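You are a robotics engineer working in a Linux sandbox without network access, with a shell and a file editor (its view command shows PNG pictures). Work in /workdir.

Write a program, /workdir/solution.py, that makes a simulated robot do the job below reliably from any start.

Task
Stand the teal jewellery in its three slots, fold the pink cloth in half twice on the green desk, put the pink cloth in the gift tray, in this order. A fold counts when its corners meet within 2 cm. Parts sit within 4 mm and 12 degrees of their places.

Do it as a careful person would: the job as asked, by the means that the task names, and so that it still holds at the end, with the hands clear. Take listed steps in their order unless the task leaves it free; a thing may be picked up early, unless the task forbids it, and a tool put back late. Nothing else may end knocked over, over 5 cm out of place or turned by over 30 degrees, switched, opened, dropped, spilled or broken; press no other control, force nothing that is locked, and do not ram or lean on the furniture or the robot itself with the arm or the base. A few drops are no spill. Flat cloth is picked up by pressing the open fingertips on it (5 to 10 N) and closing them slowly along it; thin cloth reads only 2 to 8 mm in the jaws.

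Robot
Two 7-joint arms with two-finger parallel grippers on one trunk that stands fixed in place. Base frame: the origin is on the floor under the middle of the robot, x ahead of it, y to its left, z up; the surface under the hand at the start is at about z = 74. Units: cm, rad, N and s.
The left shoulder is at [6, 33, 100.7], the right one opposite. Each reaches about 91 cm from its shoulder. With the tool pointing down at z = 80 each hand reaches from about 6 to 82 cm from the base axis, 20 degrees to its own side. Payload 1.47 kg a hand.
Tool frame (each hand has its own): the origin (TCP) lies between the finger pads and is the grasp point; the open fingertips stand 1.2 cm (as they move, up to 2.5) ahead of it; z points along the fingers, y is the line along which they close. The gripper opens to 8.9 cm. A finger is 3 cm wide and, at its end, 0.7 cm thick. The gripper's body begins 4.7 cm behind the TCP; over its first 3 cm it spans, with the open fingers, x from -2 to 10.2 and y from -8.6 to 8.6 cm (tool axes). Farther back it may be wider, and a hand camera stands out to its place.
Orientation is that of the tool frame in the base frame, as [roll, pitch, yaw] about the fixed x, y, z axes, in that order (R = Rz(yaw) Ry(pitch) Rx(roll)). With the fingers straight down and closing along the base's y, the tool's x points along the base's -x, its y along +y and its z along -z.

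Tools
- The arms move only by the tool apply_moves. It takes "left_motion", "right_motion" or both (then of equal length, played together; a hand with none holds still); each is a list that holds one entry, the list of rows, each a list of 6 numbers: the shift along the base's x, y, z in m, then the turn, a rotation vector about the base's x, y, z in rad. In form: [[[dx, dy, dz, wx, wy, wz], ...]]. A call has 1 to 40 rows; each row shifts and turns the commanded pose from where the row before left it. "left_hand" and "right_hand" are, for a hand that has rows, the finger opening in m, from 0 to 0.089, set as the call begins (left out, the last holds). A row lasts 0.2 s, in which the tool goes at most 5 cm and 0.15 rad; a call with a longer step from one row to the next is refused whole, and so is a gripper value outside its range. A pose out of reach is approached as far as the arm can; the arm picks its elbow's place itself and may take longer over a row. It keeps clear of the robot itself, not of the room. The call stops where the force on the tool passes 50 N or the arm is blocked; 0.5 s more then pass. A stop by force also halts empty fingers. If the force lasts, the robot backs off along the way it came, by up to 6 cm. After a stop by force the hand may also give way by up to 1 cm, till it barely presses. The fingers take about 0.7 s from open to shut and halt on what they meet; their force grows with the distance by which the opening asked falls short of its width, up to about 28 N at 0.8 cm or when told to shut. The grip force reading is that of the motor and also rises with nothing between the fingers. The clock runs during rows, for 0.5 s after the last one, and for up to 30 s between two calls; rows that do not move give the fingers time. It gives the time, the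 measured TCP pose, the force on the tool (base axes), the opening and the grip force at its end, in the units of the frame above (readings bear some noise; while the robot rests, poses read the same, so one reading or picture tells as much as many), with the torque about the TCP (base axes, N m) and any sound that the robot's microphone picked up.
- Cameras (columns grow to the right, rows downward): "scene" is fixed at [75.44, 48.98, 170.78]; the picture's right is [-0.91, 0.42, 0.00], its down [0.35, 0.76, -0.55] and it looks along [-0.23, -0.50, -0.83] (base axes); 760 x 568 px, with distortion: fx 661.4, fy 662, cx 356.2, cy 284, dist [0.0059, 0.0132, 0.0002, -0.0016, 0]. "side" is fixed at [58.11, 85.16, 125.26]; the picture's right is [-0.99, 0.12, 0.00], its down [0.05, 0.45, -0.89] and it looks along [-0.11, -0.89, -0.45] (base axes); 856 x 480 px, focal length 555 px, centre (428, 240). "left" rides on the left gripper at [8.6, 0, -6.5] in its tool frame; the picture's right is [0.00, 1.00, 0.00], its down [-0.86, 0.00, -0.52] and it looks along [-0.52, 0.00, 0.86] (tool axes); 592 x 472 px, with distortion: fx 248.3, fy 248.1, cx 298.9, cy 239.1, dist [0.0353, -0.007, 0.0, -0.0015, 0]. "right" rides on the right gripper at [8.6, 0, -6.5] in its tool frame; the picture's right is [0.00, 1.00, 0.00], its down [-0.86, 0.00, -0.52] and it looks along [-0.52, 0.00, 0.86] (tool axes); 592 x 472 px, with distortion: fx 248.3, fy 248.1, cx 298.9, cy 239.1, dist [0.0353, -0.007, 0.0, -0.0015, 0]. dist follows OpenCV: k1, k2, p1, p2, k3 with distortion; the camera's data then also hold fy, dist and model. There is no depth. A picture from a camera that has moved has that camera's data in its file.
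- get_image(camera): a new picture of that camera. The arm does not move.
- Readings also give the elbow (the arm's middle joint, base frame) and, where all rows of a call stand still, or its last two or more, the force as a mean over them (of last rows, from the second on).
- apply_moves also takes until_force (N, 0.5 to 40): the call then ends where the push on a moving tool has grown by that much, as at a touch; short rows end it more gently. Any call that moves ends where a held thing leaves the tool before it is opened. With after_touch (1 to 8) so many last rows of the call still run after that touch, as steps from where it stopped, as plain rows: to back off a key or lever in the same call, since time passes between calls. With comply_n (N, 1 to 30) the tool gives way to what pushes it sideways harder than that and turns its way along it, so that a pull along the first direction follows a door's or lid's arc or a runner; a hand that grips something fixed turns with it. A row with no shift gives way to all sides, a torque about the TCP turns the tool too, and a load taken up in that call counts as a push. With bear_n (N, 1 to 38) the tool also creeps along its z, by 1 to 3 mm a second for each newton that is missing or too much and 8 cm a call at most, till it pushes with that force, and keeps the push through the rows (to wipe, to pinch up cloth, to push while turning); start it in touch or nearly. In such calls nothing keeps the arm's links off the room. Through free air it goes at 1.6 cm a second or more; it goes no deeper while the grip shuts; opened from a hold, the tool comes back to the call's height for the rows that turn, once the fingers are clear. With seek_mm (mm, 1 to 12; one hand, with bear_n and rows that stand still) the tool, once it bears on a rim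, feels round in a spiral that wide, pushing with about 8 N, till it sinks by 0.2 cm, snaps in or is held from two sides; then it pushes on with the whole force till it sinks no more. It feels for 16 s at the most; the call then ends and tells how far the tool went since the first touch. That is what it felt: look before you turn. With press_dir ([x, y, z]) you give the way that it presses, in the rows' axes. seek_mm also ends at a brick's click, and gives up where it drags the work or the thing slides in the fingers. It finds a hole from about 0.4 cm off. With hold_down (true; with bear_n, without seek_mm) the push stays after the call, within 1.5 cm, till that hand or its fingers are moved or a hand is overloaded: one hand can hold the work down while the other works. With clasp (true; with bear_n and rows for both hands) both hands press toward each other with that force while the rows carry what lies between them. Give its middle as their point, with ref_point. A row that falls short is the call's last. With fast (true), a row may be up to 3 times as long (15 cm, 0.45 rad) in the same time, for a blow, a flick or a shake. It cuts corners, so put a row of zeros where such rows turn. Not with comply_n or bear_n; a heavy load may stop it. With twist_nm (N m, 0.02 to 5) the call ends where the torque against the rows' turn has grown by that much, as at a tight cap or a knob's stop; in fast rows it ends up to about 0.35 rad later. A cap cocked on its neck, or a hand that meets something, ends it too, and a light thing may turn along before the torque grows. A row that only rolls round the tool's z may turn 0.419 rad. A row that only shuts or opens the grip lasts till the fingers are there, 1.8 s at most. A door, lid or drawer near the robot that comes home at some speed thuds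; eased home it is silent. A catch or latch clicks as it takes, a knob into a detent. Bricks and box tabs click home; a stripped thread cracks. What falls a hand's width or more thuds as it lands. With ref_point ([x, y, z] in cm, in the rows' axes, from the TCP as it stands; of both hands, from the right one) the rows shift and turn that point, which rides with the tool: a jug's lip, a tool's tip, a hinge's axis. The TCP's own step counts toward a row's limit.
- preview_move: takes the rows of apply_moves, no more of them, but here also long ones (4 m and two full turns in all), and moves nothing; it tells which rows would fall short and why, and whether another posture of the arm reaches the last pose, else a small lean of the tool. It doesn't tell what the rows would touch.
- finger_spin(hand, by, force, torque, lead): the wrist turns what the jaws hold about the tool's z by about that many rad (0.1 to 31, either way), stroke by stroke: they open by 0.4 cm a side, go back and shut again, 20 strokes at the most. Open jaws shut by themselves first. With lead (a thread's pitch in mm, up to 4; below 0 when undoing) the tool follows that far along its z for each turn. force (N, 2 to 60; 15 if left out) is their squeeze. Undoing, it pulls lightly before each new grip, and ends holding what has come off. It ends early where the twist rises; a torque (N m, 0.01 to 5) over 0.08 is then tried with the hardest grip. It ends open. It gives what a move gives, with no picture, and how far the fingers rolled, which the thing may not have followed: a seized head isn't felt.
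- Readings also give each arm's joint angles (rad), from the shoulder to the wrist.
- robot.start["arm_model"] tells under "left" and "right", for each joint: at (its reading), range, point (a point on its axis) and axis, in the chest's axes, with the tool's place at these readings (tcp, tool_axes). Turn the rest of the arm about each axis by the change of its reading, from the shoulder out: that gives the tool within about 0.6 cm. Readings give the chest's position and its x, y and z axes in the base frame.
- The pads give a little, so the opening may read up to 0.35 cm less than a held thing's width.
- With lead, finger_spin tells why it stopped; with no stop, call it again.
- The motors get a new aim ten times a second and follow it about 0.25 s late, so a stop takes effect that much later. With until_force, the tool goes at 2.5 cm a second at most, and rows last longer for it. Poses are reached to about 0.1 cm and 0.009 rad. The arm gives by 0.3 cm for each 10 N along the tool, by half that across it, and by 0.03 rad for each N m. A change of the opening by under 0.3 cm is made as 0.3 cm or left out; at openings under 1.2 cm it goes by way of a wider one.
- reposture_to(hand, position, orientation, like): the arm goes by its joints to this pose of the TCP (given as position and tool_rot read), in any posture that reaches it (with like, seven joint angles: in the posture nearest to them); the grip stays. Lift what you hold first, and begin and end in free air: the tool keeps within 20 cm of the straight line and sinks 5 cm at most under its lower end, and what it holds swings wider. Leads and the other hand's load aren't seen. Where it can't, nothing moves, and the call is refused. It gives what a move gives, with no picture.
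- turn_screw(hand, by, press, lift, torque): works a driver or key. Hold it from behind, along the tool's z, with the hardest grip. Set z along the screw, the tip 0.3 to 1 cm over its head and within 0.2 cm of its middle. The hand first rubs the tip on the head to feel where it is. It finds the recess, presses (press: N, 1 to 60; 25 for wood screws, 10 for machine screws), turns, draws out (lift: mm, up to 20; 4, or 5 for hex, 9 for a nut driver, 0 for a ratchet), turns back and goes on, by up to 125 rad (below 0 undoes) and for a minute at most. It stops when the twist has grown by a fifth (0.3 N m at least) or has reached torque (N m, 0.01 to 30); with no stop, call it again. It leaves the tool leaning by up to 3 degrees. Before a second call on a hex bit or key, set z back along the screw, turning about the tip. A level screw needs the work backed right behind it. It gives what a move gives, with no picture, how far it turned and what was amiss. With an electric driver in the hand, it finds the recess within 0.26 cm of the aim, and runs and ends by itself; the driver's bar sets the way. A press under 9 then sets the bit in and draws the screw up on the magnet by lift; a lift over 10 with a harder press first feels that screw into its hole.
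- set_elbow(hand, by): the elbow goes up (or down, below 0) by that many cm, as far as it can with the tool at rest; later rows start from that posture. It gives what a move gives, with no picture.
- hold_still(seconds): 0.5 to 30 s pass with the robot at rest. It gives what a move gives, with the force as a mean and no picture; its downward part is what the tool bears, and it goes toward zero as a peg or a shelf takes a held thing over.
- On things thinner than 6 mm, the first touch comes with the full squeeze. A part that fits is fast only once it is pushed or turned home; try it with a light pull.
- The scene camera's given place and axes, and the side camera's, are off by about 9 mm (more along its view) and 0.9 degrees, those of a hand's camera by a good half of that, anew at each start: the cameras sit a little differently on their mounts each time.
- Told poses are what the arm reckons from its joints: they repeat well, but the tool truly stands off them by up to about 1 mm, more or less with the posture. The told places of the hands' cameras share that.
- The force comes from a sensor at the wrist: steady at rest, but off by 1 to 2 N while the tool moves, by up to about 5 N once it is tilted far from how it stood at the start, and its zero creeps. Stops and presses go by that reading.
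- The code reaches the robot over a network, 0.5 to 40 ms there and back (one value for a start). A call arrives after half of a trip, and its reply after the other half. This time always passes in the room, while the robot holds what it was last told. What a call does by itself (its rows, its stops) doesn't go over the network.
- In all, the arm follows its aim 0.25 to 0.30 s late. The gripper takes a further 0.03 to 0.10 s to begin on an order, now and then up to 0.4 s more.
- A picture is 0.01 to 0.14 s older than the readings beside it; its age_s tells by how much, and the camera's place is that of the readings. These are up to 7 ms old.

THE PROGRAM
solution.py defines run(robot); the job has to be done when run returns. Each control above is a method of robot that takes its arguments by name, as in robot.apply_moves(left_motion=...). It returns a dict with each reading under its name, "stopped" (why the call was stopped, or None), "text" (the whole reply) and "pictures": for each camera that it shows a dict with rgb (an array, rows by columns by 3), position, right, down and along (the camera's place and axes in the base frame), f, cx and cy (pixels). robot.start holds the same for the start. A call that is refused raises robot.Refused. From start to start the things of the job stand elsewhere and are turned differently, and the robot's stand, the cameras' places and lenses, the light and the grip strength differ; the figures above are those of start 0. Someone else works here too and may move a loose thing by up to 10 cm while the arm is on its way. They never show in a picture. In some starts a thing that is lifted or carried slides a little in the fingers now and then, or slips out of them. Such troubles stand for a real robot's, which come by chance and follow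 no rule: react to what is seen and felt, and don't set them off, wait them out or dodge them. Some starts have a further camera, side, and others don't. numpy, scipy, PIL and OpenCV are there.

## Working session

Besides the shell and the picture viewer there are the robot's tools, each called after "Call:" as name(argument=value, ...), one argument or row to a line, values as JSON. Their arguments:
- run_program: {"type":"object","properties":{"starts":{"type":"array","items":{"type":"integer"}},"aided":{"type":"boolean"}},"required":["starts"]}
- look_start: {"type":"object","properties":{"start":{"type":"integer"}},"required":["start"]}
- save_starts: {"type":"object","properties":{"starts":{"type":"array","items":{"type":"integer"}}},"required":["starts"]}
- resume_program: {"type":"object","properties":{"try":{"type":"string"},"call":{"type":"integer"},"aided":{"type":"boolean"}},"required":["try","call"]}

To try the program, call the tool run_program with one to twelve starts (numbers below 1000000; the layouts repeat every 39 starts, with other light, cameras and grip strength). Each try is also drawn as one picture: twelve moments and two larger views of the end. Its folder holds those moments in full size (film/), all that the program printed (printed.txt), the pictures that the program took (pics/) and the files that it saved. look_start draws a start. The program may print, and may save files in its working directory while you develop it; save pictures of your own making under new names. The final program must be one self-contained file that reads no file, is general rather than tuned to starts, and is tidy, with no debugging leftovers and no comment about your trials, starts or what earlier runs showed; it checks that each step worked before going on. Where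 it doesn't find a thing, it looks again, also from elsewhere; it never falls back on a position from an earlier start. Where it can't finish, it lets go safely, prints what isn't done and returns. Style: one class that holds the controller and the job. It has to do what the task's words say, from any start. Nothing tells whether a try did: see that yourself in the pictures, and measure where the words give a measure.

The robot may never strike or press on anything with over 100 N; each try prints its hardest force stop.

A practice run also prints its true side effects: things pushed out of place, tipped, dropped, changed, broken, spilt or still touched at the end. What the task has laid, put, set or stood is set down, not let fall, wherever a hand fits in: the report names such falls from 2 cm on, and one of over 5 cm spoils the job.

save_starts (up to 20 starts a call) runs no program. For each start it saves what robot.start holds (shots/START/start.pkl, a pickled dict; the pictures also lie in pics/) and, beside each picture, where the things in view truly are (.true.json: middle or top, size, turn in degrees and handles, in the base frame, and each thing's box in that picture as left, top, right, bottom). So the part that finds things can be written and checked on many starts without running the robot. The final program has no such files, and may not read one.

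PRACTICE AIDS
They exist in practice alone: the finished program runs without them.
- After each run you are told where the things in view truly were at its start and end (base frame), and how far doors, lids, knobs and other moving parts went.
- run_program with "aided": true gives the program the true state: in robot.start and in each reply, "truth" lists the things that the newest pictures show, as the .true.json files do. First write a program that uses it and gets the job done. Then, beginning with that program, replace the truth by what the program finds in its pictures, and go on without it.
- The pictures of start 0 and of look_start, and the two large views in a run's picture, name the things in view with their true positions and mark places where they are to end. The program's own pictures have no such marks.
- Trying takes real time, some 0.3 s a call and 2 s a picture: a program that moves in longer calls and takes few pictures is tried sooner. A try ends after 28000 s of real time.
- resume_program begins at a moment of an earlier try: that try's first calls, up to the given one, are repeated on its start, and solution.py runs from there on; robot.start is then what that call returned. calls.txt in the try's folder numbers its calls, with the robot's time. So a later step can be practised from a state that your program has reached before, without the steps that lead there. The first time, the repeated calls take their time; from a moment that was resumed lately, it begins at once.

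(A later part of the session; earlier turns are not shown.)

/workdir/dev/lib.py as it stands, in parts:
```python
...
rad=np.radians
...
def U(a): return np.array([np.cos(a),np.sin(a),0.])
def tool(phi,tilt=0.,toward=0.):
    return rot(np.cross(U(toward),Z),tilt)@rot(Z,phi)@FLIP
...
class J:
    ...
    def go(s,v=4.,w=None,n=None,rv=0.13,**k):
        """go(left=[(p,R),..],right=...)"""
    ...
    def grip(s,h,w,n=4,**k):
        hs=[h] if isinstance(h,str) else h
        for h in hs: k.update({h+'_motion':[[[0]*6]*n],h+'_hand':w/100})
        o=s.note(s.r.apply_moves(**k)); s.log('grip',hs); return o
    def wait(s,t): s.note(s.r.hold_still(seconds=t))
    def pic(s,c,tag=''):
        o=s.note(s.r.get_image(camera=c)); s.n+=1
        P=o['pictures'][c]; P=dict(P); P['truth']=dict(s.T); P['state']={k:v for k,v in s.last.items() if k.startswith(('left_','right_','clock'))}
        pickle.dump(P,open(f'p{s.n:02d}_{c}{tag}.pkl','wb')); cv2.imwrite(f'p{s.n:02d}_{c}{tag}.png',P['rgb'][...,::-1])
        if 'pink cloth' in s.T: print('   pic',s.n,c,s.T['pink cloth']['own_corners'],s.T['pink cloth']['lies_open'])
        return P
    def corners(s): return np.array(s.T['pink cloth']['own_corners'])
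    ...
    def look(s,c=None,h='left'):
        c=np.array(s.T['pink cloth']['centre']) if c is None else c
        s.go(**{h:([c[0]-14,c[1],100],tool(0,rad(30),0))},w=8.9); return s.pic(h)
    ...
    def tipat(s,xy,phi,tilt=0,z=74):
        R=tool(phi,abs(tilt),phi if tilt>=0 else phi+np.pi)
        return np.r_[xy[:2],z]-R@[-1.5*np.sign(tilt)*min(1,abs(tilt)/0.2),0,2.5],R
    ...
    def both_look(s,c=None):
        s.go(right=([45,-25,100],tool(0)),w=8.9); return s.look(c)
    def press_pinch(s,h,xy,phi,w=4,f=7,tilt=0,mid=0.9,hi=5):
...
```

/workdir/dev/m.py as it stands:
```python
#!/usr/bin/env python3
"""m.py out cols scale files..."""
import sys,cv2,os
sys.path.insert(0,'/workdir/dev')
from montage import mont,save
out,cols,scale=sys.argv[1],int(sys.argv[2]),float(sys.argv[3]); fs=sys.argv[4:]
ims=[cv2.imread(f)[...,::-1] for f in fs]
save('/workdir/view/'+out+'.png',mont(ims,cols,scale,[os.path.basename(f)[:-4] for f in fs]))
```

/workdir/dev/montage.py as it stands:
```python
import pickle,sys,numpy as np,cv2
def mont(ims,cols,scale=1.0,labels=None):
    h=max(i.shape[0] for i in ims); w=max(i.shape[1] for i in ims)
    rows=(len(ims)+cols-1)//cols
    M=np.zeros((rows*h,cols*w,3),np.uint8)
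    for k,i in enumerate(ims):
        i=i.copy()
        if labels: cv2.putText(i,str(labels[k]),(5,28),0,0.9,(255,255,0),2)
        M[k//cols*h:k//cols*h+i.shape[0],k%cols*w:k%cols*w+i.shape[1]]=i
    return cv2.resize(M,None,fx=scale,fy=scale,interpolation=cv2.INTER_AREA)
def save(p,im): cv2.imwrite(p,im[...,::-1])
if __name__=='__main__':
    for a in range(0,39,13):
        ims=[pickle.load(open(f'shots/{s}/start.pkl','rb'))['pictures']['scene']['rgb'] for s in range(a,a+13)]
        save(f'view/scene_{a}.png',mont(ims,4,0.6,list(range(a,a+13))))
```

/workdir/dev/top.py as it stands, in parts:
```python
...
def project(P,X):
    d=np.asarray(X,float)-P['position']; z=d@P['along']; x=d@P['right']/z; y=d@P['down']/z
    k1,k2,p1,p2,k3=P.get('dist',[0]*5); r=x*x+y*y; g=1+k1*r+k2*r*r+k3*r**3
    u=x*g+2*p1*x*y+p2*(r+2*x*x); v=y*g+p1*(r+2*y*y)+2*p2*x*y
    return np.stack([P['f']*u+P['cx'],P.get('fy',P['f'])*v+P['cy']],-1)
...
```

Call:
resume_program(
  try="014_start0",
  call=144,
  aided=true,
)

```text
start 0: the program ran to its end; ended at 299 s after 33 calls; force stops 0; side effects: none; picture: runs/019_start0/film.png
truly, at the start (base frame, cm): blue gift tray middle [65.7, -37.5, 75.4], turned -33.0 degrees; teal resin bangle middle [47.2, 20.8, 78.2], turned 95.0 degrees; teal resin ring middle [47.8, 13.4, 76.5], turned 95.0 degrees; teal resin pendant middle [48.3, 8.1, 76.7], turned 95.0 degrees; pink cloth middle [68.1, 21.7, 75.5], its own corners [[70.0, 11.8, 74.1], [63.8, 19.8, 74.2], [74.2, 33.5, 74.4], [70.9, 28.4, 74.6]], 25% lying open; green desk top [64.9, -6.2, 74.0], turned -90.0 degrees; gift tray top [63.7, -40.6, 74.4], turned -33.0 degrees; jewellery rest middle [47.6, 15.5, 75.0], turned -85.0 degrees
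truly, at the end (base frame, cm): blue gift tray middle [65.7, -37.5, 75.4], turned -33.0 degrees; teal resin bangle middle [45.5, -10.9, 78.2], turned 90.0 degrees; teal resin ring middle [45.5, -18.3, 76.5], turned 90.0 degrees; teal resin pendant middle [45.5, -23.8, 76.7], turned 90.0 degrees; pink cloth middle [54.1, 14.5, 74.2], its own corners [[48.0, -0.1, 74.1], [47.9, 0.0, 74.1], [46.9, 28.7, 74.1], [47.8, 28.2, 75.5]], 49% lying open; green desk top [64.9, -6.2, 74.0], turned -90.0 degrees; gift tray top [63.7, -40.6, 74.4], turned -33.0 degrees; jewellery rest middle [45.4, -16.3, 75.0], turned -90.0 degrees
6, 29.1, 74.8], [57.4, 28.7, 75.3]] 0.85
   pic 3 right [[56.4, 0.3, 74.1], [81.3, 0.3, 74.1], [81.6, 29.1, 74.8], [57.4, 28.7, 75.3]] 0.85
 277.8 go right [66.95  3.38 93.67] F [-0.2, -0.2, 0.0] w 0.21 13.7 q [0.39 0.8  0.11 1.04 0.26 1.17 1.94]  []
 277.8 go left [67.04 26.25 93.81] F [0.0, 0.0, -0.2] w 0.21 8.9 q [-0.06  0.52  0.06  1.46  0.35  1.19  1.44]  []
   pic 4 side [[67.6, -0.5, 80.1], [67.8, 0.1, 78.8], [68.3, 28.5, 77.9], [66.4, 28.1, 78.5]] 0.11
 281.5 go right [38.    3.53 80.02] F [-0.4, -0.1, 0.6] w 0.21 13.1 q [0.54 0.24 0.28 2.38 0.58 0.33 1.84]  []
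 281.5 go left [38.03 26.21 79.85] F [0.2, -0.1, 0.3] w 0.21 9.1 q [ 0.01 -0.11  0.05  2.74  0.67  0.6   1.06]  []
   pic 5 side [[38.9, -0.5, 66.4], [39.1, 0.1, 65.1], [39.5, 28.3, 63.9], [37.4, 28.1, 64.5]] 0.11
 284.3 go right [48.01  3.51 78.83] F [-0.5, -0.3, 0.9] w 0.21 13.2 q [0.48 0.45 0.19 2.08 0.47 0.44 1.81]  []
 284.3 go left [47.94 26.28 78.96] F [0.2, 0.1, 0.0] w 0.21 9.3 q [0.01 0.19 0.04 2.41 0.61 0.62 1.11]  []
   pic 6 side [[38.6, 0.1, 71.0], [38.6, 0.4, 70.6], [39.3, 28.7, 69.7], [37.2, 28.3, 71.3]] 0.36
 286.7 go right [60.08  3.37 77.57] F [-1.2, -0.8, 4.2] w 0.21 13.2 q [0.43 0.75 0.11 1.61 0.38 0.65 1.78]  []
 286.7 go left [60.03 26.36 77.41] F [0.1, 0.1, 0.2] w 0.21 9.2 q [0.   0.54 0.01 1.92 0.53 0.76 1.18]  []
   pic 7 side [[48.1, 0.0, 74.2], [47.9, 0.1, 74.1], [46.9, 28.8, 74.1], [47.9, 28.2, 75.5]] 0.47
   pic 8 left [[48.1, 0.0, 74.2], [47.9, 0.1, 74.1], [46.9, 28.7, 74.1], [47.9, 28.2, 75.5]] 0.47
 288.2 grip left [59.99 26.36 77.4 ] F [0.1, 0.1, 0.0] w 2.52 0.1 q [0.   0.54 0.01 1.92 0.53 0.76 1.18]  []
 288.2 grip right [59.99  3.42 77.39] F [-0.8, -0.6, 1.0] w 2.52 0.0 q [0.44 0.75 0.11 1.6  0.38 0.66 1.79]  []
   pic 9 side [[47.9, 0.0, 74.1], [47.8, 0.1, 74.1], [46.9, 28.7, 74.1], [47.8, 28.2, 75.5]] 0.48
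 290.8 go right [65.01  3.46 87.9 ] F [-0.6, -0.2, 0.9] w 2.52 0.1 q [0.43 0.74 0.06 1.29 0.33 0.96 1.87]  []
 290.8 go left [65.03 26.14 87.9 ] F [0.3, 0.3, -0.2] w 2.47 0.0 q [ 0.03  0.5  -0.04  1.65  0.42  1.03  1.35]  []
   pic 10 side [[48.0, -0.1, 74.1], [47.9, 0.0, 74.1], [46.9, 28.7, 74.1], [47.8, 28.2, 75.5]] 0.49
 294.6 go right [ 44.97 -25.08 100.05] F [-0.6, -0.3, 1.0] w 8.89 0.0 q [ 0.19 -0.26  0.01  2.21  0.    1.19  0.2 ]  []
 298.6 go left [40.08 14.98 99.95] F [-0.7, 0.0, -0.6] w 8.89 0.0 q [ 0.28 -0.65  0.31  2.67 -0.15  0.65  0.67]  []
   pic 11 left [[48.0, -0.1, 74.1], [47.9, 0.0, 74.1], [46.9, 28.7, 74.1], [47.8, 28.2, 75.5]] 0.49
```

```bash
cd /workdir/runs/019_start0; cat printed.txt | cut -c1-200 | head -26;  python3 ../../dev/m.py a 3 0.75 p02_left.png p04_side.png p05_side.png p06_side.png p07_side.png p08_left.png p09_side.png p10_side.png p11_left.png
```

```text
   pic 1 scene [[54.8, 0.6, 74.1], [83.0, 1.2, 74.1], [83.5, 28.6, 74.3], [55.4, 29.0, 75.3]] 0.95
[[54.8  0.6 74.1]
 [83.   1.2 74.1]
 [83.5 28.6 74.3]
 [55.4 29.  75.3]]
 241.3 repost left [55.03 30.03 94.97] F [0.1, -0.2, 0.3] w 8.89 0.0 q [ 0.06  0.09 -0.    1.99  0.01  1.07  1.63]  []
 244.7 repost right [ 55.07 -10.01  95.05] F [-0.4, -0.5, 0.4] w 8.89 0.0 q [ 0.44  0.25  0.    1.77 -0.    1.12  2.01]  []
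 246.8 go right [68.83  3.39 77.74] F [-0.2, -1.1, -0.1] w 3.95 0.0 q [0.37 1.04 0.13 1.07 0.27 0.9  1.85]  []
 248.2 go right [68.88  3.46 76.91] F [-0.3, -0.2, 1.2] w 3.95 0.0 q [0.38 1.06 0.13 1.07 0.27 0.89 1.85] stopped in row 4 (right hand): the force on the tool changed []
 250.9 grip right [69.1   3.51 76.97] F [0.8, 0.2, 7.3] w 0.83 0.5 q [0.38 1.06 0.13 1.06 0.27 0.89 1.84]  []
 256.9 grip right [69.03  3.51 76.94] F [-0.1, -0.3, 7.4] w 0.21 13.1 q [0.38 1.06 0.13 1.05 0.27 0.89 1.84]  []
PINCH right [68.9  2.9] [69.03  3.51 76.94] 0.21 13.1
 257.8 go right [68.86  3.43 76.98] F [0.1, -0.3, 1.5] w 0.21 13.5 q [0.37 1.05 0.13 1.07 0.27 0.89 1.84]  []
 260.3 go left [69.38 26.19 77.92] F [0.5, 0.2, 0.1] w 4.0 0.0 q [-0.06  0.8   0.08  1.46  0.37  0.92  1.35]  []
 261.8 go left [69.47 26.21 76.84] F [0.4, 0.3, 0.8] w 4.0 0.4 q [-0.06  0.82  0.08  1.46  0.37  0.9   1.34] stopped in row 5 (left hand): the force on the tool changed  []
 268.7 grip left [69.74 26.22 76.91] F [1.4, -0.4, 6.9] w 0.91 0.7 q [-0.06  0.82  0.09  1.46  0.37  0.88  1.32]  []
 274.6 grip left [69.64 26.2  76.86] F [0.1, 0.1, 7.7] w 0.21 9.2 q [-0.06  0.82  0.09  1.46  0.37  0.89  1.32]  []
PINCH left [69.45 26.8 ] [69.64 26.2  76.86] 0.21 9.2
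 275.4 go left [69.45 26.23 76.9 ] F [0.3, 0.1, 0.5] w 0.21 8.6 q [-0.06  0.82  0.08  1.46  0.37  0.9   1.33]  []
   pic 2 left [[56.4, 0.3, 74.1], [81.3, 0.3, 74.1], [81.6, 29.1, 74.8], [57.4, 28.7, 75.3]] 0.85
   pic 3 right [[56.4, 0.3, 74.1], [81.3, 0.3, 74.1], [81.6, 29.1, 74.8], [57.4, 28.7, 75.3]] 0.85
 277.8 go right [66.95  3.38 93.67] F [-0.2, -0.2, 0.0] w 0.21 13.7 q [0.39 0.8  0.11 1.04 0.26 1.17 1.94]  []
 277.8 go left [67.04 26.25 93.81] F [0.0, 0.0, -0.2] w 0.21 8.9 q [-0.06  0.52  0.06  1.46  0.35  1.19  1.44]  []
   pic 4 side [[67.6, -0.5, 80.1], [67.8, 0.1, 78.8], [68.3, 28.5, 77.9], [66.4, 28.1, 78.5]] 0.11
 281.5 go right [38.    3.53 80.02] F [-0.4, -0.1, 0.6] w 0.21 13.1 q [0.54 0.24 0.28 2.38 0.58 0.33 1.84]  []
 281.5 go left [38.03 26.21 79.85] F [0.2, -0.1, 0.3] w 0.21 9.1 q [ 0.01 -0.11  0.05  2.74  0.67  0.6   1.06]  []
```

View /workdir/view/a.png

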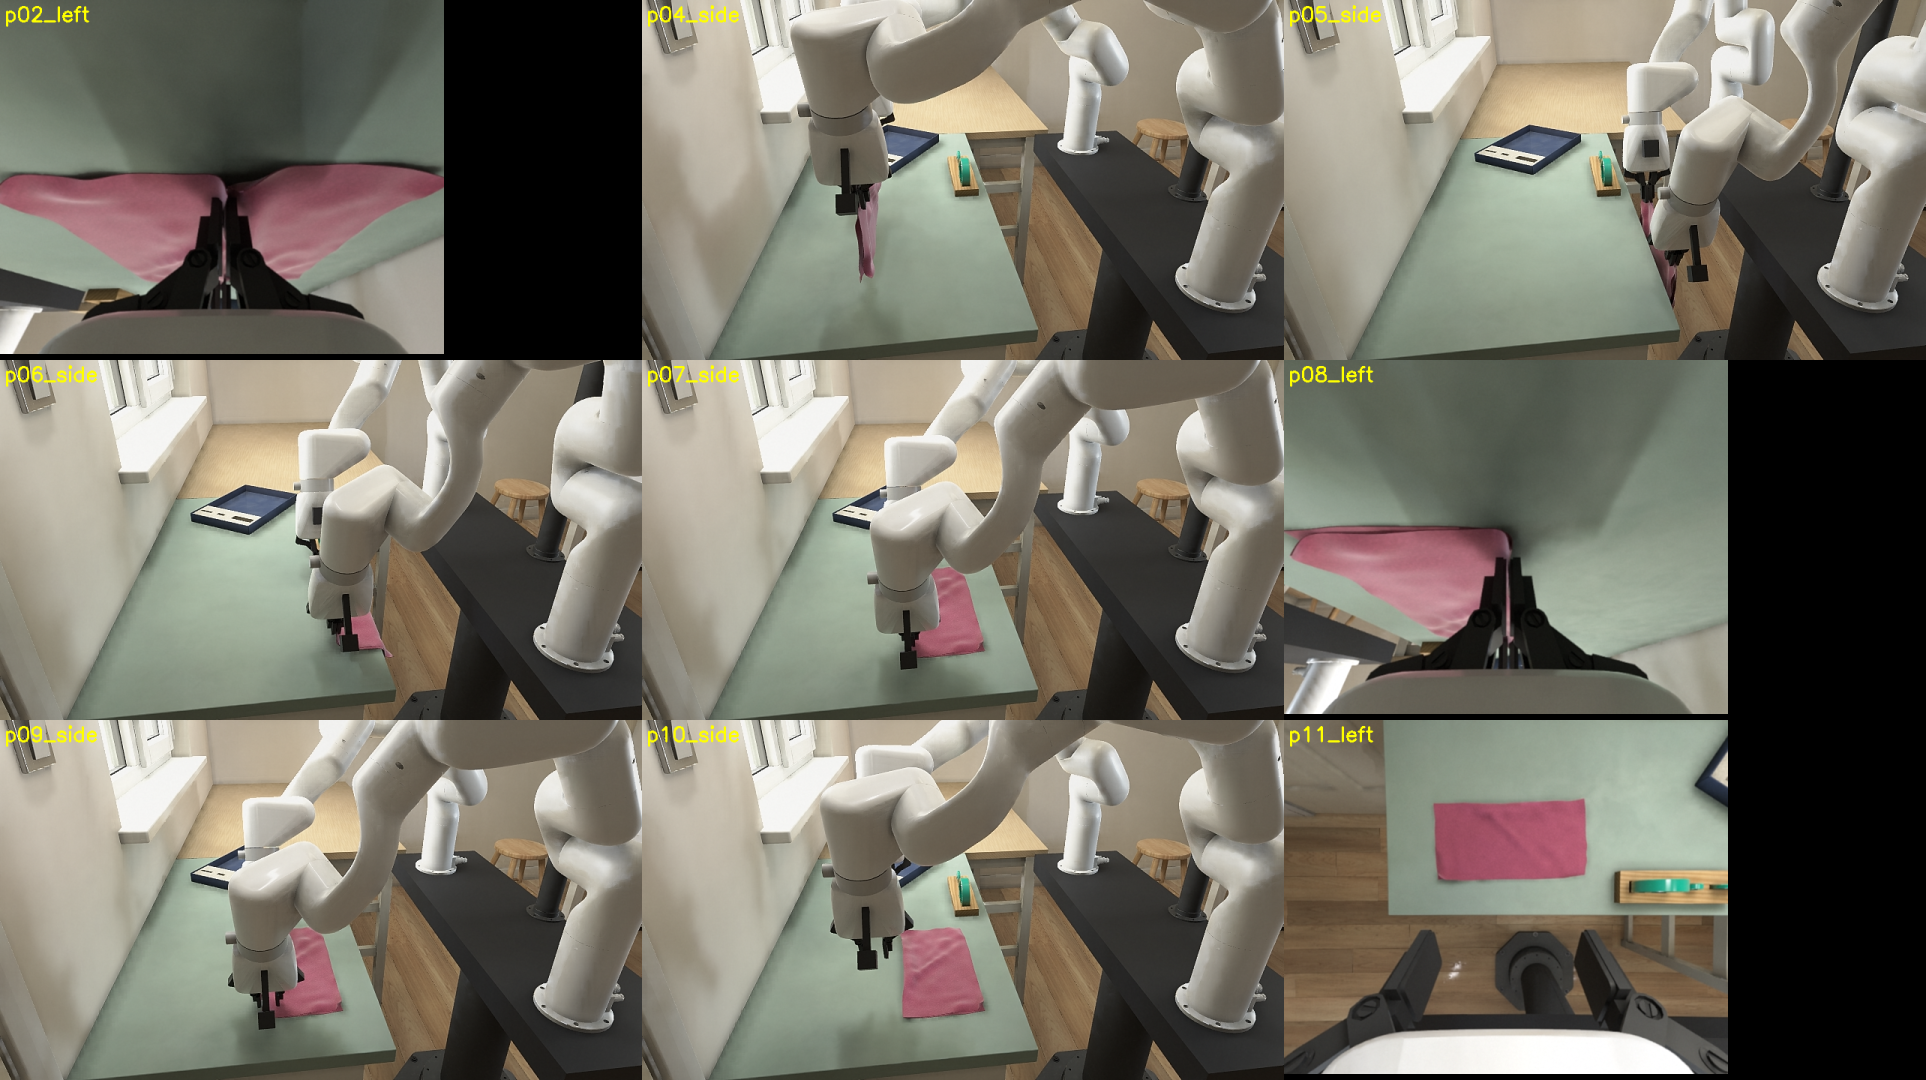

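```bash
cd /workdir; tail -1 runs/019_start0/calls.txt; cat > solution.py <<'E'
import sys; sys.path.insert(0,'/workdir/dev')
from lib import *
def run(robot):
    j=J(robot); j.pic('left'); C=j.corners(); print(C)
    j.go(left=([45,38,100],tool(0)))
    h='right'
    xy=np.array([54.5,14.4])
    j.press_pinch(h,xy,0,4,14,0,mid=0.6,hi=10)
    j.pic('side'); j.pic(h)
    j.go(right=j.tipat(xy,0,0,91),v=2); j.pic('side'); j.pic(h)
    def mv(pts,**k): j.go(**{h:[j.tipat([x,14],rad(-90),0,z) for x,z in pts]},**k)
    mv([(45,91)],v=2); j.pic('side')
    mv([(38,91),(38,77)],v=3); j.pic('side')
    mv([(48,76)],v=1.5); j.pic('side')
    mv([(56,75.5),(58,74.9)],v=1.5); j.pic('side'); j.pic(h)
    j.grip(h,2.5,n=3); j.pic('side')
    mv([(62,75),(63,85)],v=1.5)
    j.pic('side')
    j.both_look(np.array([52,15]))
E
```

```text
177 298.6 s get_image
```

Call:
resume_program(
  try="019_start0",
  call=177,
  aided=true,
)

```text
start 0: the program ran to its end; ended at 338 s after 29 calls; force stops 0; side effects: none; picture: runs/020_start0/film.png
truly, at the start (base frame, cm): blue gift tray middle [65.7, -37.5, 75.4], turned -33.0 degrees; teal resin bangle middle [47.2, 20.8, 78.2], turned 95.0 degrees; teal resin ring middle [47.8, 13.4, 76.5], turned 95.0 degrees; teal resin pendant middle [48.3, 8.1, 76.7], turned 95.0 degrees; pink cloth middle [68.1, 21.7, 75.5], its own corners [[70.0, 11.8, 74.1], [63.8, 19.8, 74.2], [74.2, 33.5, 74.4], [70.9, 28.4, 74.6]], 25% lying open; green desk top [64.9, -6.2, 74.0], turned -90.0 degrees; gift tray top [63.7, -40.6, 74.4], turned -33.0 degrees; jewellery rest middle [47.6, 15.5, 75.0], turned -85.0 degrees
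truly, at the end (base frame, cm): blue gift tray middle [65.7, -37.5, 75.4], turned -33.0 degrees; teal resin bangle middle [45.5, -10.9, 78.2], turned 90.0 degrees; teal resin ring middle [45.5, -18.3, 76.5], turned 90.0 degrees; teal resin pendant middle [45.5, -23.8, 76.7], turned 90.0 degrees; pink cloth middle [51.4, 14.7, 74.8], its own corners [[45.5, 22.3, 74.2], [44.5, 21.8, 74.2], [45.0, 22.6, 74.1], [50.3, 18.6, 74.1]], 24% lying open; green desk top [64.9, -6.2, 74.0], turned -90.0 degrees; gift tray top [63.7, -40.6, 74.4], turned -33.0 degrees; jewellery rest middle [45.4, -16.3, 75.0], turned -90.0 degrees
 go right [54.65 14.5  76.64] F [0.2, -0.2, 6.6] w 0.21 27.5 q [ 0.65  0.98  0.2   1.16 -0.19  1.01  0.87]  []
   pic 2 side [[48.3, 1.8, 74.2], [48.1, 1.7, 74.1], [47.9, 28.1, 74.1], [48.8, 27.3, 75.5]] 0.43
   pic 3 right [[48.3, 1.8, 74.2], [48.1, 1.7, 74.1], [47.9, 28.1, 74.1], [48.8, 27.3, 75.5]] 0.43
 318.8 go right [54.25 14.27 93.03] F [-0.6, -0.6, 0.0] w 0.21 27.7 q [ 0.67  0.83  0.21  0.95 -0.15  1.39  0.84]  []
   pic 4 side [[47.5, 13.3, 78.2], [48.5, 13.7, 77.0], [46.9, 13.4, 77.7], [48.2, 15.7, 78.3]] 0.09
   pic 5 right [[47.5, 13.3, 78.2], [48.5, 13.7, 77.0], [46.9, 13.4, 77.7], [48.3, 15.8, 78.2]] 0.09
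 322.1 go right [45.03 14.   93.45] F [-0.5, -1.0, 0.2] w 0.21 27.3 q [ 0.9   0.51 -0.03  1.44  0.02  1.19  2.44]  []
   pic 6 side [[43.8, 20.6, 78.5], [44.2, 19.5, 77.3], [43.9, 21.2, 78.1], [46.6, 19.2, 78.4]] 0.09
 324.3 go right [38.04 14.14 79.61] F [-0.7, -1.0, 1.1] w 0.21 28.4 q [ 0.98  0.55 -0.01  1.81  0.    0.78  2.54]  []
   pic 7 side [[36.7, 20.7, 64.6], [37.2, 19.5, 63.5], [37.9, 18.6, 63.8], [39.9, 18.2, 72.5]] 0.09
 326.3 go right [47.96 13.95 78.44] F [-1.1, -0.9, 1.1] w 0.21 28.1 q [ 0.86  0.75 -0.02  1.49  0.03  0.9   2.4 ]  []
   pic 8 side [[38.0, 21.0, 70.4], [38.3, 20.5, 69.4], [38.5, 20.9, 70.1], [42.5, 17.9, 74.2]] 0.2
 328.6 go right [58.03 14.   77.44] F [-0.8, -0.7, 1.7] w 0.21 28.0 q [ 0.75  1.07 -0.04  0.95  0.04  1.12  2.29]  []
   pic 9 side [[46.1, 21.8, 74.2], [45.2, 21.3, 74.2], [45.7, 22.0, 74.1], [51.5, 18.5, 74.1]] 0.23
   pic 10 right [[46.1, 21.8, 74.2], [45.3, 21.3, 74.2], [45.7, 22.0, 74.1], [51.5, 18.5, 74.1]] 0.23
 330.2 grip right [58.03 13.98 77.43] F [-0.9, -0.6, 1.0] w 2.47 0.1 q [ 0.75  1.07 -0.04  0.95  0.04  1.11  2.29]  []
   pic 11 side [[45.4, 22.2, 74.2], [44.6, 21.7, 74.2], [45.1, 22.4, 74.1], [50.5, 18.7, 74.1]] 0.24
 331.5 go right [61.27 13.98 77.55] F [-1.1, -0.8, 1.3] w 2.47 0.1 q [ 0.71  1.39 -0.02  0.37  0.02  1.38  2.27]  ['right hand out of reach, approached as far as the arm can: row 3 (row 3: the arm is stretched; short by 0.8 cm and 0.0 rad)']
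   pic 12 side [[45.8, 22.1, 74.2], [44.8, 21.5, 74.2], [45.3, 22.3, 74.1], [50.7, 18.6, 74.1]] 0.25
 335.1 go right [ 44.91 -25.2   99.97] F [-1.0, -0.7, 0.9] w 8.89 0.0 q [ 0.23 -0.27 -0.03  2.23 -0.01  1.18  0.2 ]  []
 337.6 go left [38.02 15.12 99.97] F [-0.4, 0.0, -1.0] w 8.89 0.0 q [ 0.29 -0.73  0.33  2.72 -0.09  0.69  0.65]  []
   pic 13 left [[45.5, 22.3, 74.2], [44.5, 21.8, 74.2], [45.0, 22.6, 74.1], [50.3, 18.6, 74.1]] 0.24
```

```bash
cd /workdir/runs/020_start0; cat > /workdir/dev/crop.py <<'E'
#!/usr/bin/env python3
"""crop.py out cols half_cm files.pkl : crops each picture round the cloth"""
import sys,pickle,numpy as np,cv2,os
sys.path.insert(0,'/workdir/dev')
from montage import mont,save
from top import project
out,cols,half=sys.argv[1],int(sys.argv[2]),float(sys.argv[3]); fs=sys.argv[4:]; ims=[]
for f in fs:
    P=pickle.load(open(f,'rb')); c=np.array(P['truth']['pink cloth']['centre']); uv=project(P,c)
    r=half*P['f']/((c-P['position'])@P['along']); s=225/r
    M=np.array([[s,0,225-s*uv[0]],[0,s,225-s*uv[1]]]); im=cv2.warpAffine(P['rgb'],M,(450,450),flags=cv2.INTER_CUBIC)
    ims.append(im)
save('/workdir/view/'+out+'.png',mont(ims,cols,1.0,[os.path.basename(f)[:-4] for f in fs]))
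E
python3 ../../dev/crop.py a 4 16 p02*.pkl p04*.pkl p05*pkl p06*.pkl p07*.pkl p08*.pkl p09*.pkl p10*.pkl p11*.pkl p12*.pkl p13*.pkl
```

```text
(no output)
```

View /workdir/view/a.png

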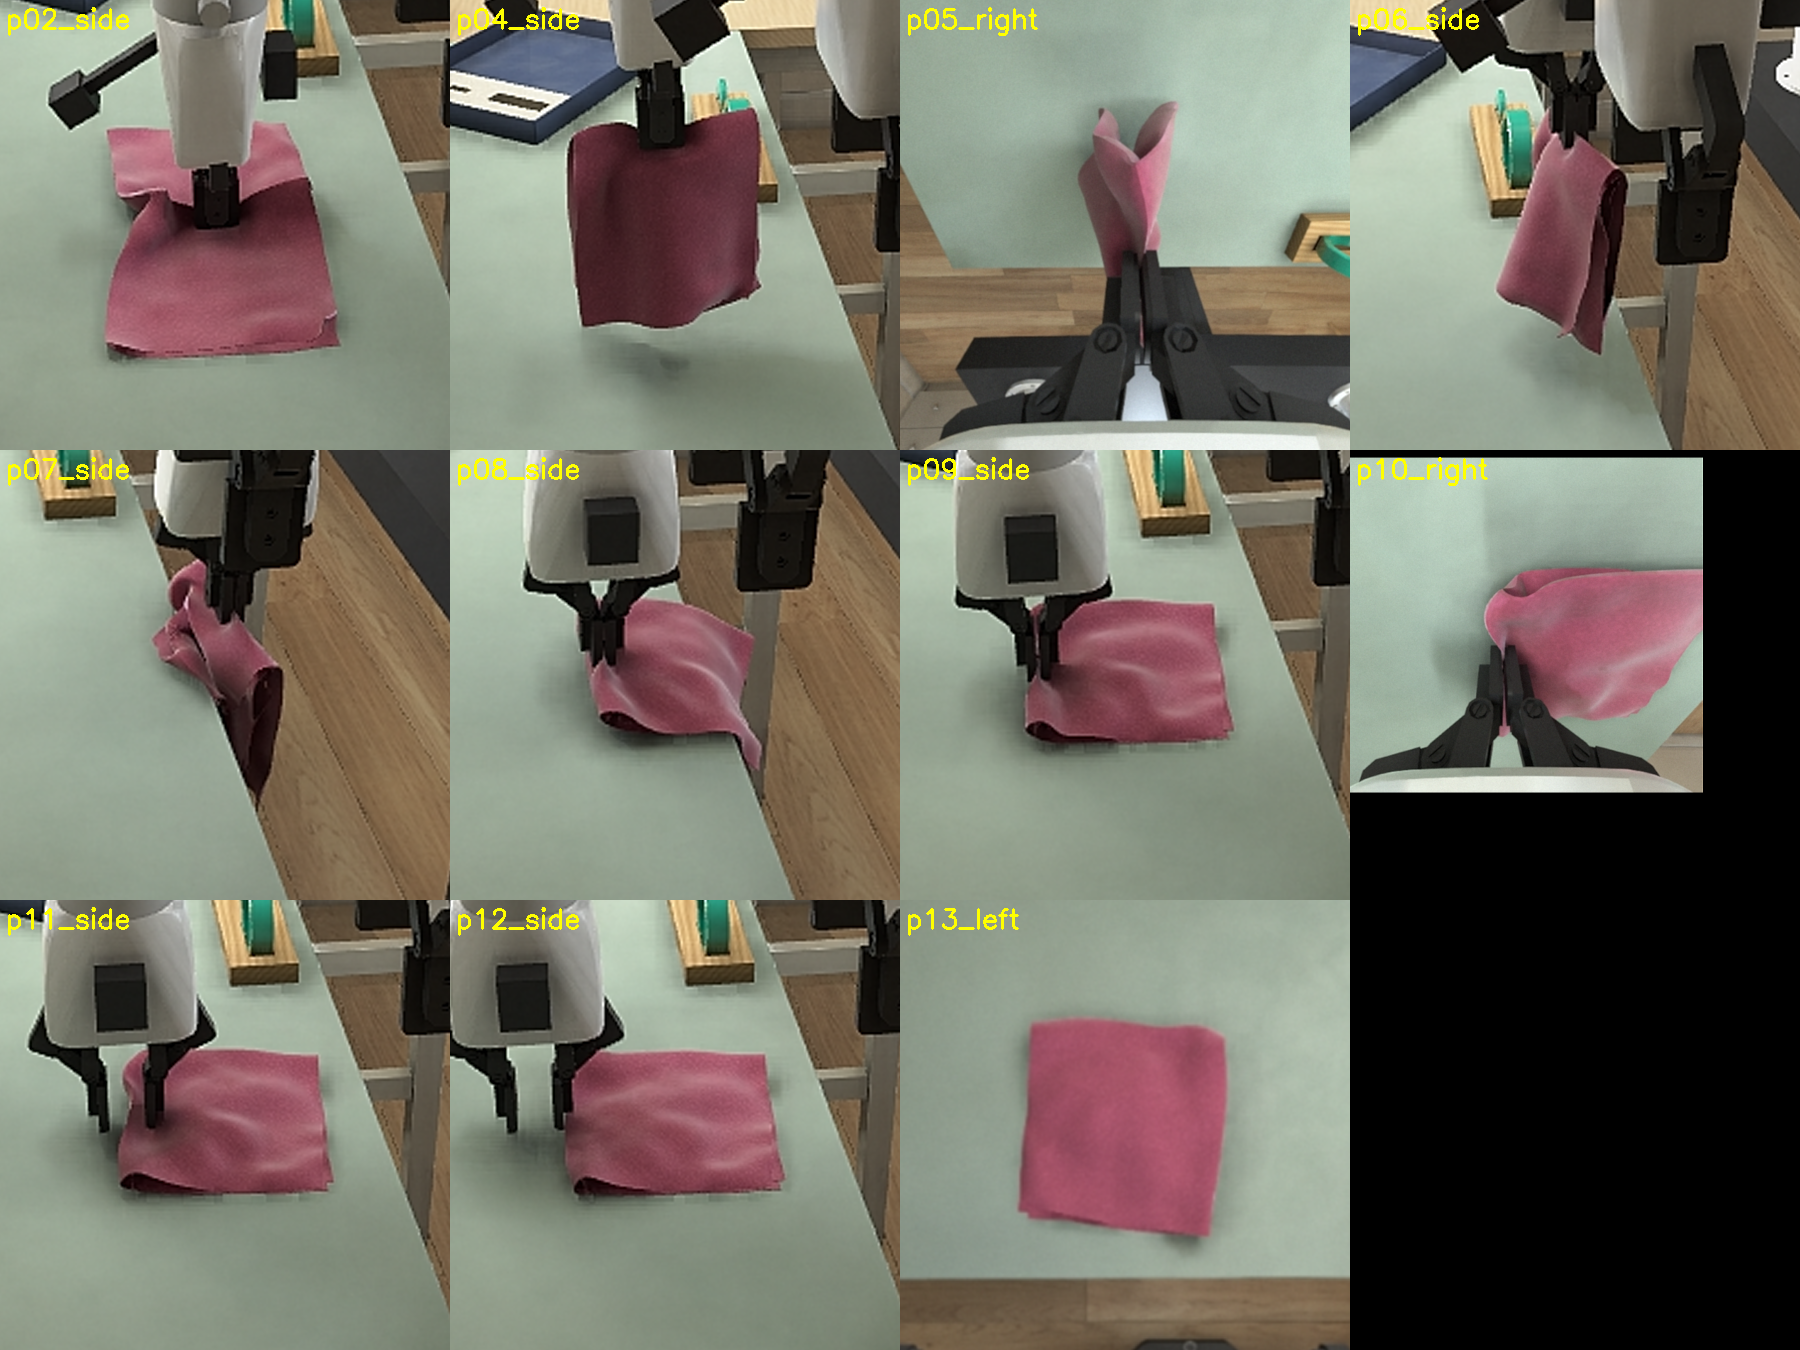

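```bash
cd /workdir/runs; python3 - <<'E'
import sys,pickle,numpy as np,cv2,os
sys.path.insert(0,'/workdir/dev')
from montage import mont,save
from top import project
fs=['019_start0/p02_left','019_start0/p08_left','019_start0/p10_side','020_start0/p02_side','020_start0/p04_side','017_start0/p04_side','018_start0/p05_side','017_start0/p06_left']
ims=[]
for f in fs:
    P=pickle.load(open(f+'.pkl','rb')); c=np.array(P['truth']['pink cloth']['own_corners'][3]); uv=project(P,c)
    r=6*P['f']/((c-P['position'])@P['along']); s=225/r
    M=np.array([[s,0,225-s*uv[0]],[0,s,225-s*uv[1]]]); im=cv2.warpAffine(P['rgb'],M,(450,450),flags=cv2.INTER_CUBIC); ims.append(im)
save('/workdir/view/a.png',mont(ims,4,1.0,[f[:3]+f[10:] for f in fs]))
E
grep pic 014_start0/printed.txt 013_start0/printed.txt | cut -c1-160
```

```text
014_start0/printed.txt:   pic 1 left [[54.8, 0.6, 74.1], [83.0, 1.2, 74.1], [83.5, 28.6, 74.3], [55.4, 29.0, 75.3]] 0.95
013_start0/printed.txt:   pic 1 side [[51.5, 3.1, 76.5], [53.8, 4.1, 102.0], [54.1, 26.3, 102.9], [49.9, 30.3, 79.4]] 0.13
013_start0/printed.txt:   pic 2 side [[54.8, 0.6, 74.1], [82.4, 2.5, 74.1], [82.8, 26.1, 74.7], [55.4, 29.0, 75.3]] 0.92
013_start0/printed.txt:   pic 3 left [[54.8, 0.6, 74.1], [83.0, 1.2, 74.1], [83.5, 28.6, 74.3], [55.4, 29.0, 75.3]] 0.95
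```

View /workdir/view/a.png

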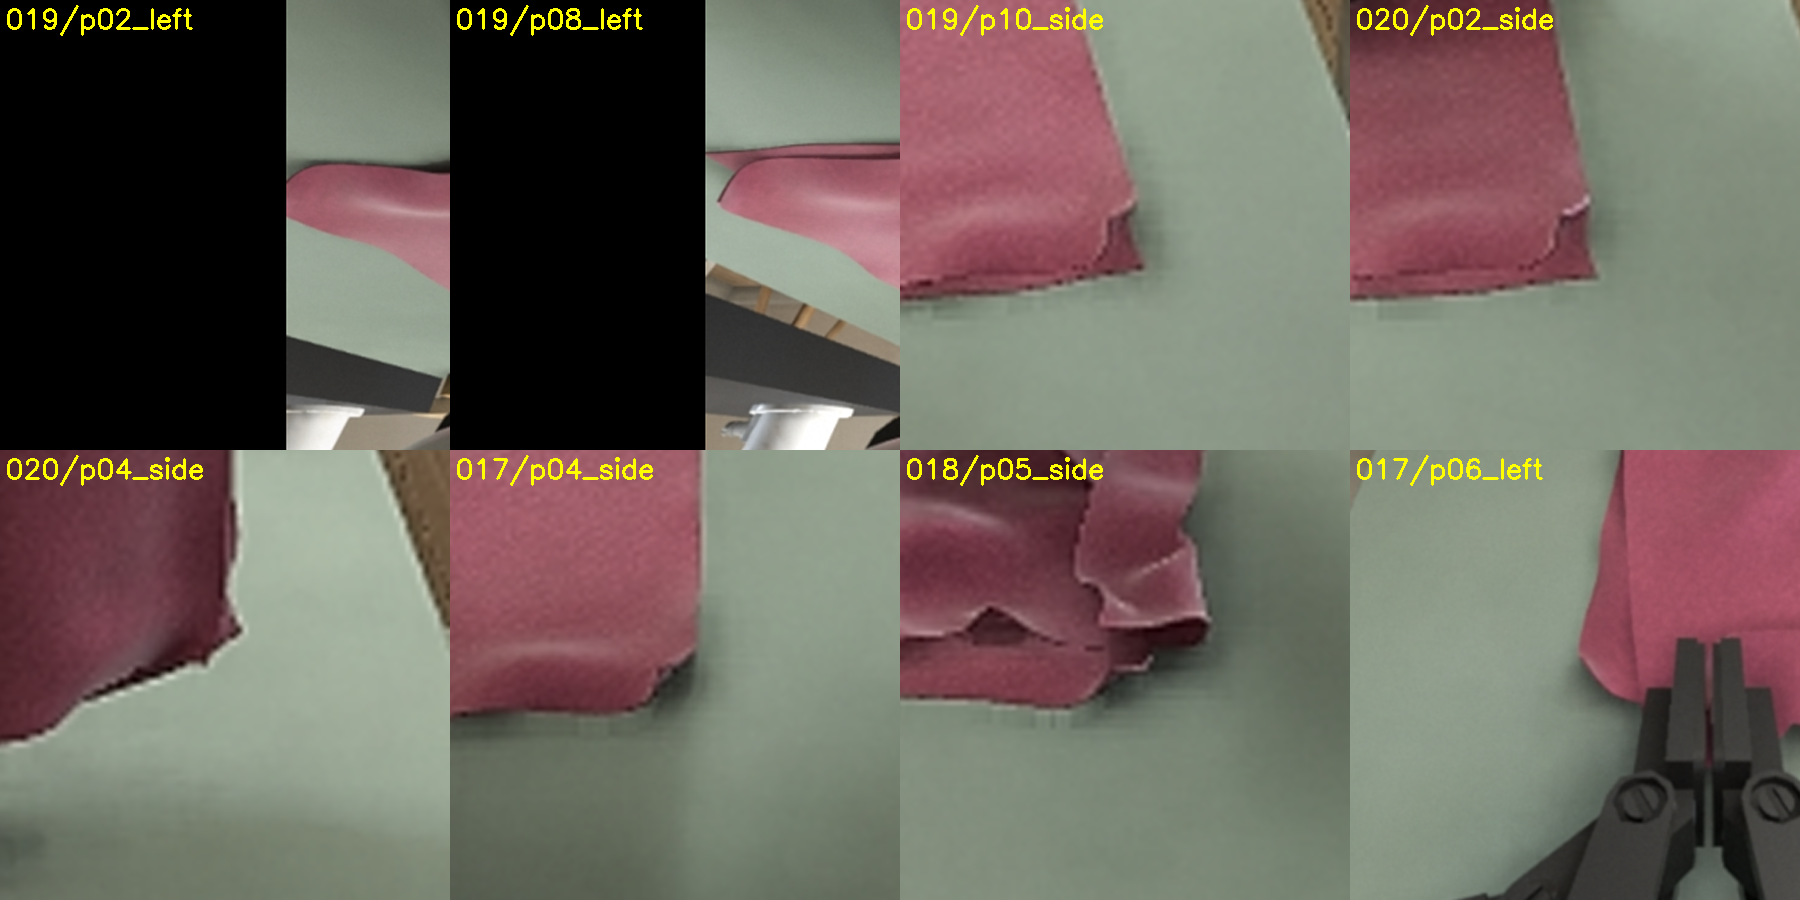

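```bash
cd /workdir; cat > solution.py <<'E'
import sys; sys.path.insert(0,'/workdir/dev')
from lib import *
def run(robot):
    j=J(robot); j.pic('left'); C=j.corners(); print(C); j.quiet=True
    c,R=j.tipat(C[3][:2]+[0.5,-0.6],rad(45),0)
    j.go(left=[(c+[0,0,6],R),(c+[0,0,1.5],R)],w=0.0)
    j.go(left=(c-[0,0,1],R),v=0.5,until_force=8); j.wait(0.5); j.pic('left')
    j.go(left=(c+[0,0,6],R)); j.pic('left')
    j.go(left=([45,42,105],tool(0)))
    h='right'
    xy=np.array([54.5,14.4])
    j.press_pinch(h,xy,0,4,14,0,mid=0.6,hi=10)
    def mv(pts,**k): j.go(**{h:[j.tipat([53,y],0,0,z) for y,z in pts]},**k)
    mv([(15,82),(19,89.5)],v=2); j.pic('side'); j.pic('left')
    mv([(19,88.5),(10,85),(0,76),(-1.5,75)],v=1.5); j.pic('side')
    j.grip(h,2.5,n=3); j.pic('side')
    mv([(-5,75.1),(-5,88)],v=1.5)
    j.pic('side')
    j.look(np.array([53,5]),h)
    print('CALLS')
    C=j.corners(); yc=C[:,1].mean()-14.2
    j.press_pinch(h,[53.3,yc+1.2],0,4,14,0,mid=0.6,hi=6); j.pic('side'); j.pic(h)
    mv([(yc+4,82),(yc+7,92)],v=2); j.pic('side'); j.pic('left')
    t=j.T['gift tray']; c=np.array(t['top']); a=rad(t['yaw']); ph=a+np.pi/2
    def mv(pts,**k): j.go(**{h:[j.tipat(c+U(a)*x,ph,0,z) for x,z in pts]},**k)
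    mv([(-14,92),(-14,88.2)],v=2.5); j.pic('side')
    mv([(-8,87),(-3,83)],v=1.5); j.pic('side')
    mv([(2,78),(5,75.5)],v=1.5); j.pic('side'); j.pic(h)
    j.grip(h,1.5,n=3); j.pic('side')
    mv([(7.2,75.5),(7.2,85)],v=1.0); j.pic('side')
    j.look(c,h)
E
```

```text
(no output)
```

Call:
resume_program(
  try="019_start0",
  call=177,
  aided=true,
)

```text
start 0: the program ran to its end; ended at 367 s after 49 calls; force stops 0; side effects: none; picture: runs/021_start0/film.png
truly, at the start (base frame, cm): blue gift tray middle [65.7, -37.5, 75.4], turned -33.0 degrees; teal resin bangle middle [47.2, 20.8, 78.2], turned 95.0 degrees; teal resin ring middle [47.8, 13.4, 76.5], turned 95.0 degrees; teal resin pendant middle [48.3, 8.1, 76.7], turned 95.0 degrees; pink cloth middle [68.1, 21.7, 75.5], its own corners [[70.0, 11.8, 74.1], [63.8, 19.8, 74.2], [74.2, 33.5, 74.4], [70.9, 28.4, 74.6]], 25% lying open; green desk top [64.9, -6.2, 74.0], turned -90.0 degrees; gift tray top [63.7, -40.6, 74.4], turned -33.0 degrees; jewellery rest middle [47.6, 15.5, 75.0], turned -85.0 degrees
truly, at the end (base frame, cm): blue gift tray middle [65.7, -37.5, 75.4], turned -33.0 degrees; teal resin bangle middle [45.5, -10.9, 78.2], turned 90.0 degrees; teal resin ring middle [45.5, -18.3, 76.5], turned 90.0 degrees; teal resin pendant middle [45.5, -23.8, 76.7], turned 90.0 degrees; pink cloth middle [64.1, -41.0, 74.9], its own corners [[54.9, -43.0, 74.6], [54.3, -40.3, 74.5], [54.1, -40.8, 74.7], [56.1, -42.4, 76.0]], 27% lying open; green desk top [64.9, -6.2, 74.0], turned -90.0 degrees; gift tray top [63.7, -40.6, 74.4], turned -33.0 degrees; jewellery rest middle [45.4, -16.3, 75.0], turned -90.0 degrees
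   pic 1 left [[48.0, -0.1, 74.1], [47.9, 0.0, 74.1], [46.9, 28.7, 74.1], [47.8, 28.2, 75.5]] 0.49
[[48.  -0.1 74.1]
 [47.9  0.  74.1]
 [46.9 28.7 74.1]
 [47.8 28.2 75.5]]
   pic 2 left [[48.0, -0.1, 74.1], [47.9, 0.0, 74.1], [46.9, 28.8, 74.0], [47.3, 28.1, 75.0]] 0.49
   pic 3 left [[48.0, -0.1, 74.1], [47.9, 0.0, 74.1], [46.9, 28.8, 74.1], [47.7, 28.2, 75.4]] 0.49
PINCH right [54.5 14.4] [54.84 14.48 76.64] 0.57 3.3
   pic 4 side [[45.8, 17.3, 76.7], [46.8, 18.1, 75.5], [45.2, 17.7, 76.3], [46.3, 20.1, 76.8]] 0.09
   pic 5 left [[45.8, 17.1, 76.8], [46.8, 18.1, 75.5], [45.2, 17.7, 76.3], [46.4, 20.0, 76.8]] 0.09
   pic 6 side [[45.9, 9.4, 74.1], [47.4, 11.7, 74.1], [45.3, 12.0, 74.2], [46.4, 11.3, 75.5]] 0.25
   pic 7 side [[45.8, 9.9, 74.1], [47.3, 12.3, 74.1], [45.2, 12.6, 74.2], [46.2, 11.9, 75.5]] 0.26
   pic 8 side [[45.9, 9.7, 74.1], [47.4, 11.9, 74.1], [45.4, 12.0, 74.1], [46.1, 10.6, 75.5]] 0.27
   pic 9 right [[45.9, 9.7, 74.1], [47.4, 11.9, 74.1], [45.4, 12.0, 74.1], [46.1, 10.6, 75.5]] 0.27
CALLS
PINCH right [53.3, np.float64(-1.9499999999999986)] [53.6  -1.7  76.71] 0.23 27.9
   pic 10 side [[46.2, 8.4, 74.1], [47.7, 10.6, 74.1], [45.7, 10.6, 74.1], [46.2, 9.1, 75.5]] 0.24
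   pic 11 right [[46.2, 8.4, 74.1], [47.7, 10.6, 74.1], [45.7, 10.6, 74.1], [46.2, 9.1, 75.5]] 0.24
   pic 12 side [[47.2, 3.6, 79.0], [49.2, 3.9, 77.3], [48.6, 4.1, 77.5], [48.4, 5.7, 80.0]] 0.07
   pic 13 left [[47.3, 3.6, 79.0], [49.2, 3.7, 77.3], [48.7, 3.9, 77.5], [48.5, 5.6, 79.9]] 0.07
   pic 14 side [[49.6, -38.6, 75.7], [49.5, -36.1, 74.1], [49.3, -36.3, 74.1], [48.0, -35.9, 76.3]] 0.08
   pic 15 side [[50.5, -39.6, 74.8], [50.1, -36.9, 74.1], [49.6, -37.1, 74.1], [50.1, -37.8, 76.1]] 0.19
   pic 16 side [[54.4, -42.6, 74.6], [54.0, -39.8, 74.5], [53.7, -40.3, 74.7], [55.3, -41.6, 75.9]] 0.23
   pic 17 right [[54.4, -42.6, 74.6], [54.0, -39.8, 74.5], [53.7, -40.3, 74.7], [55.3, -41.6, 75.9]] 0.23
   pic 18 side [[54.4, -42.6, 74.6], [54.0, -39.8, 74.5], [53.7, -40.3, 74.7], [55.3, -41.5, 75.9]] 0.24
   pic 19 side [[54.9, -43.0, 74.6], [54.3, -40.3, 74.5], [54.1, -40.8, 74.7], [56.1, -42.4, 76.0]] 0.27
   pic 20 right [[54.9, -43.0, 74.6], [54.3, -40.3, 74.5], [54.1, -40.8, 74.7], [56.1, -42.4, 76.0]] 0.27
```

```bash
cd /workdir/runs/021_start0; python3 ../../dev/crop.py a 4 16 p02*.pkl p04*.pkl p06*pkl p09*.pkl p10*.pkl p12*.pkl p13*.pkl p14*.pkl p15*.pkl p16*.pkl p19*.pkl p20*.pkl
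```

```text
(no output)
```

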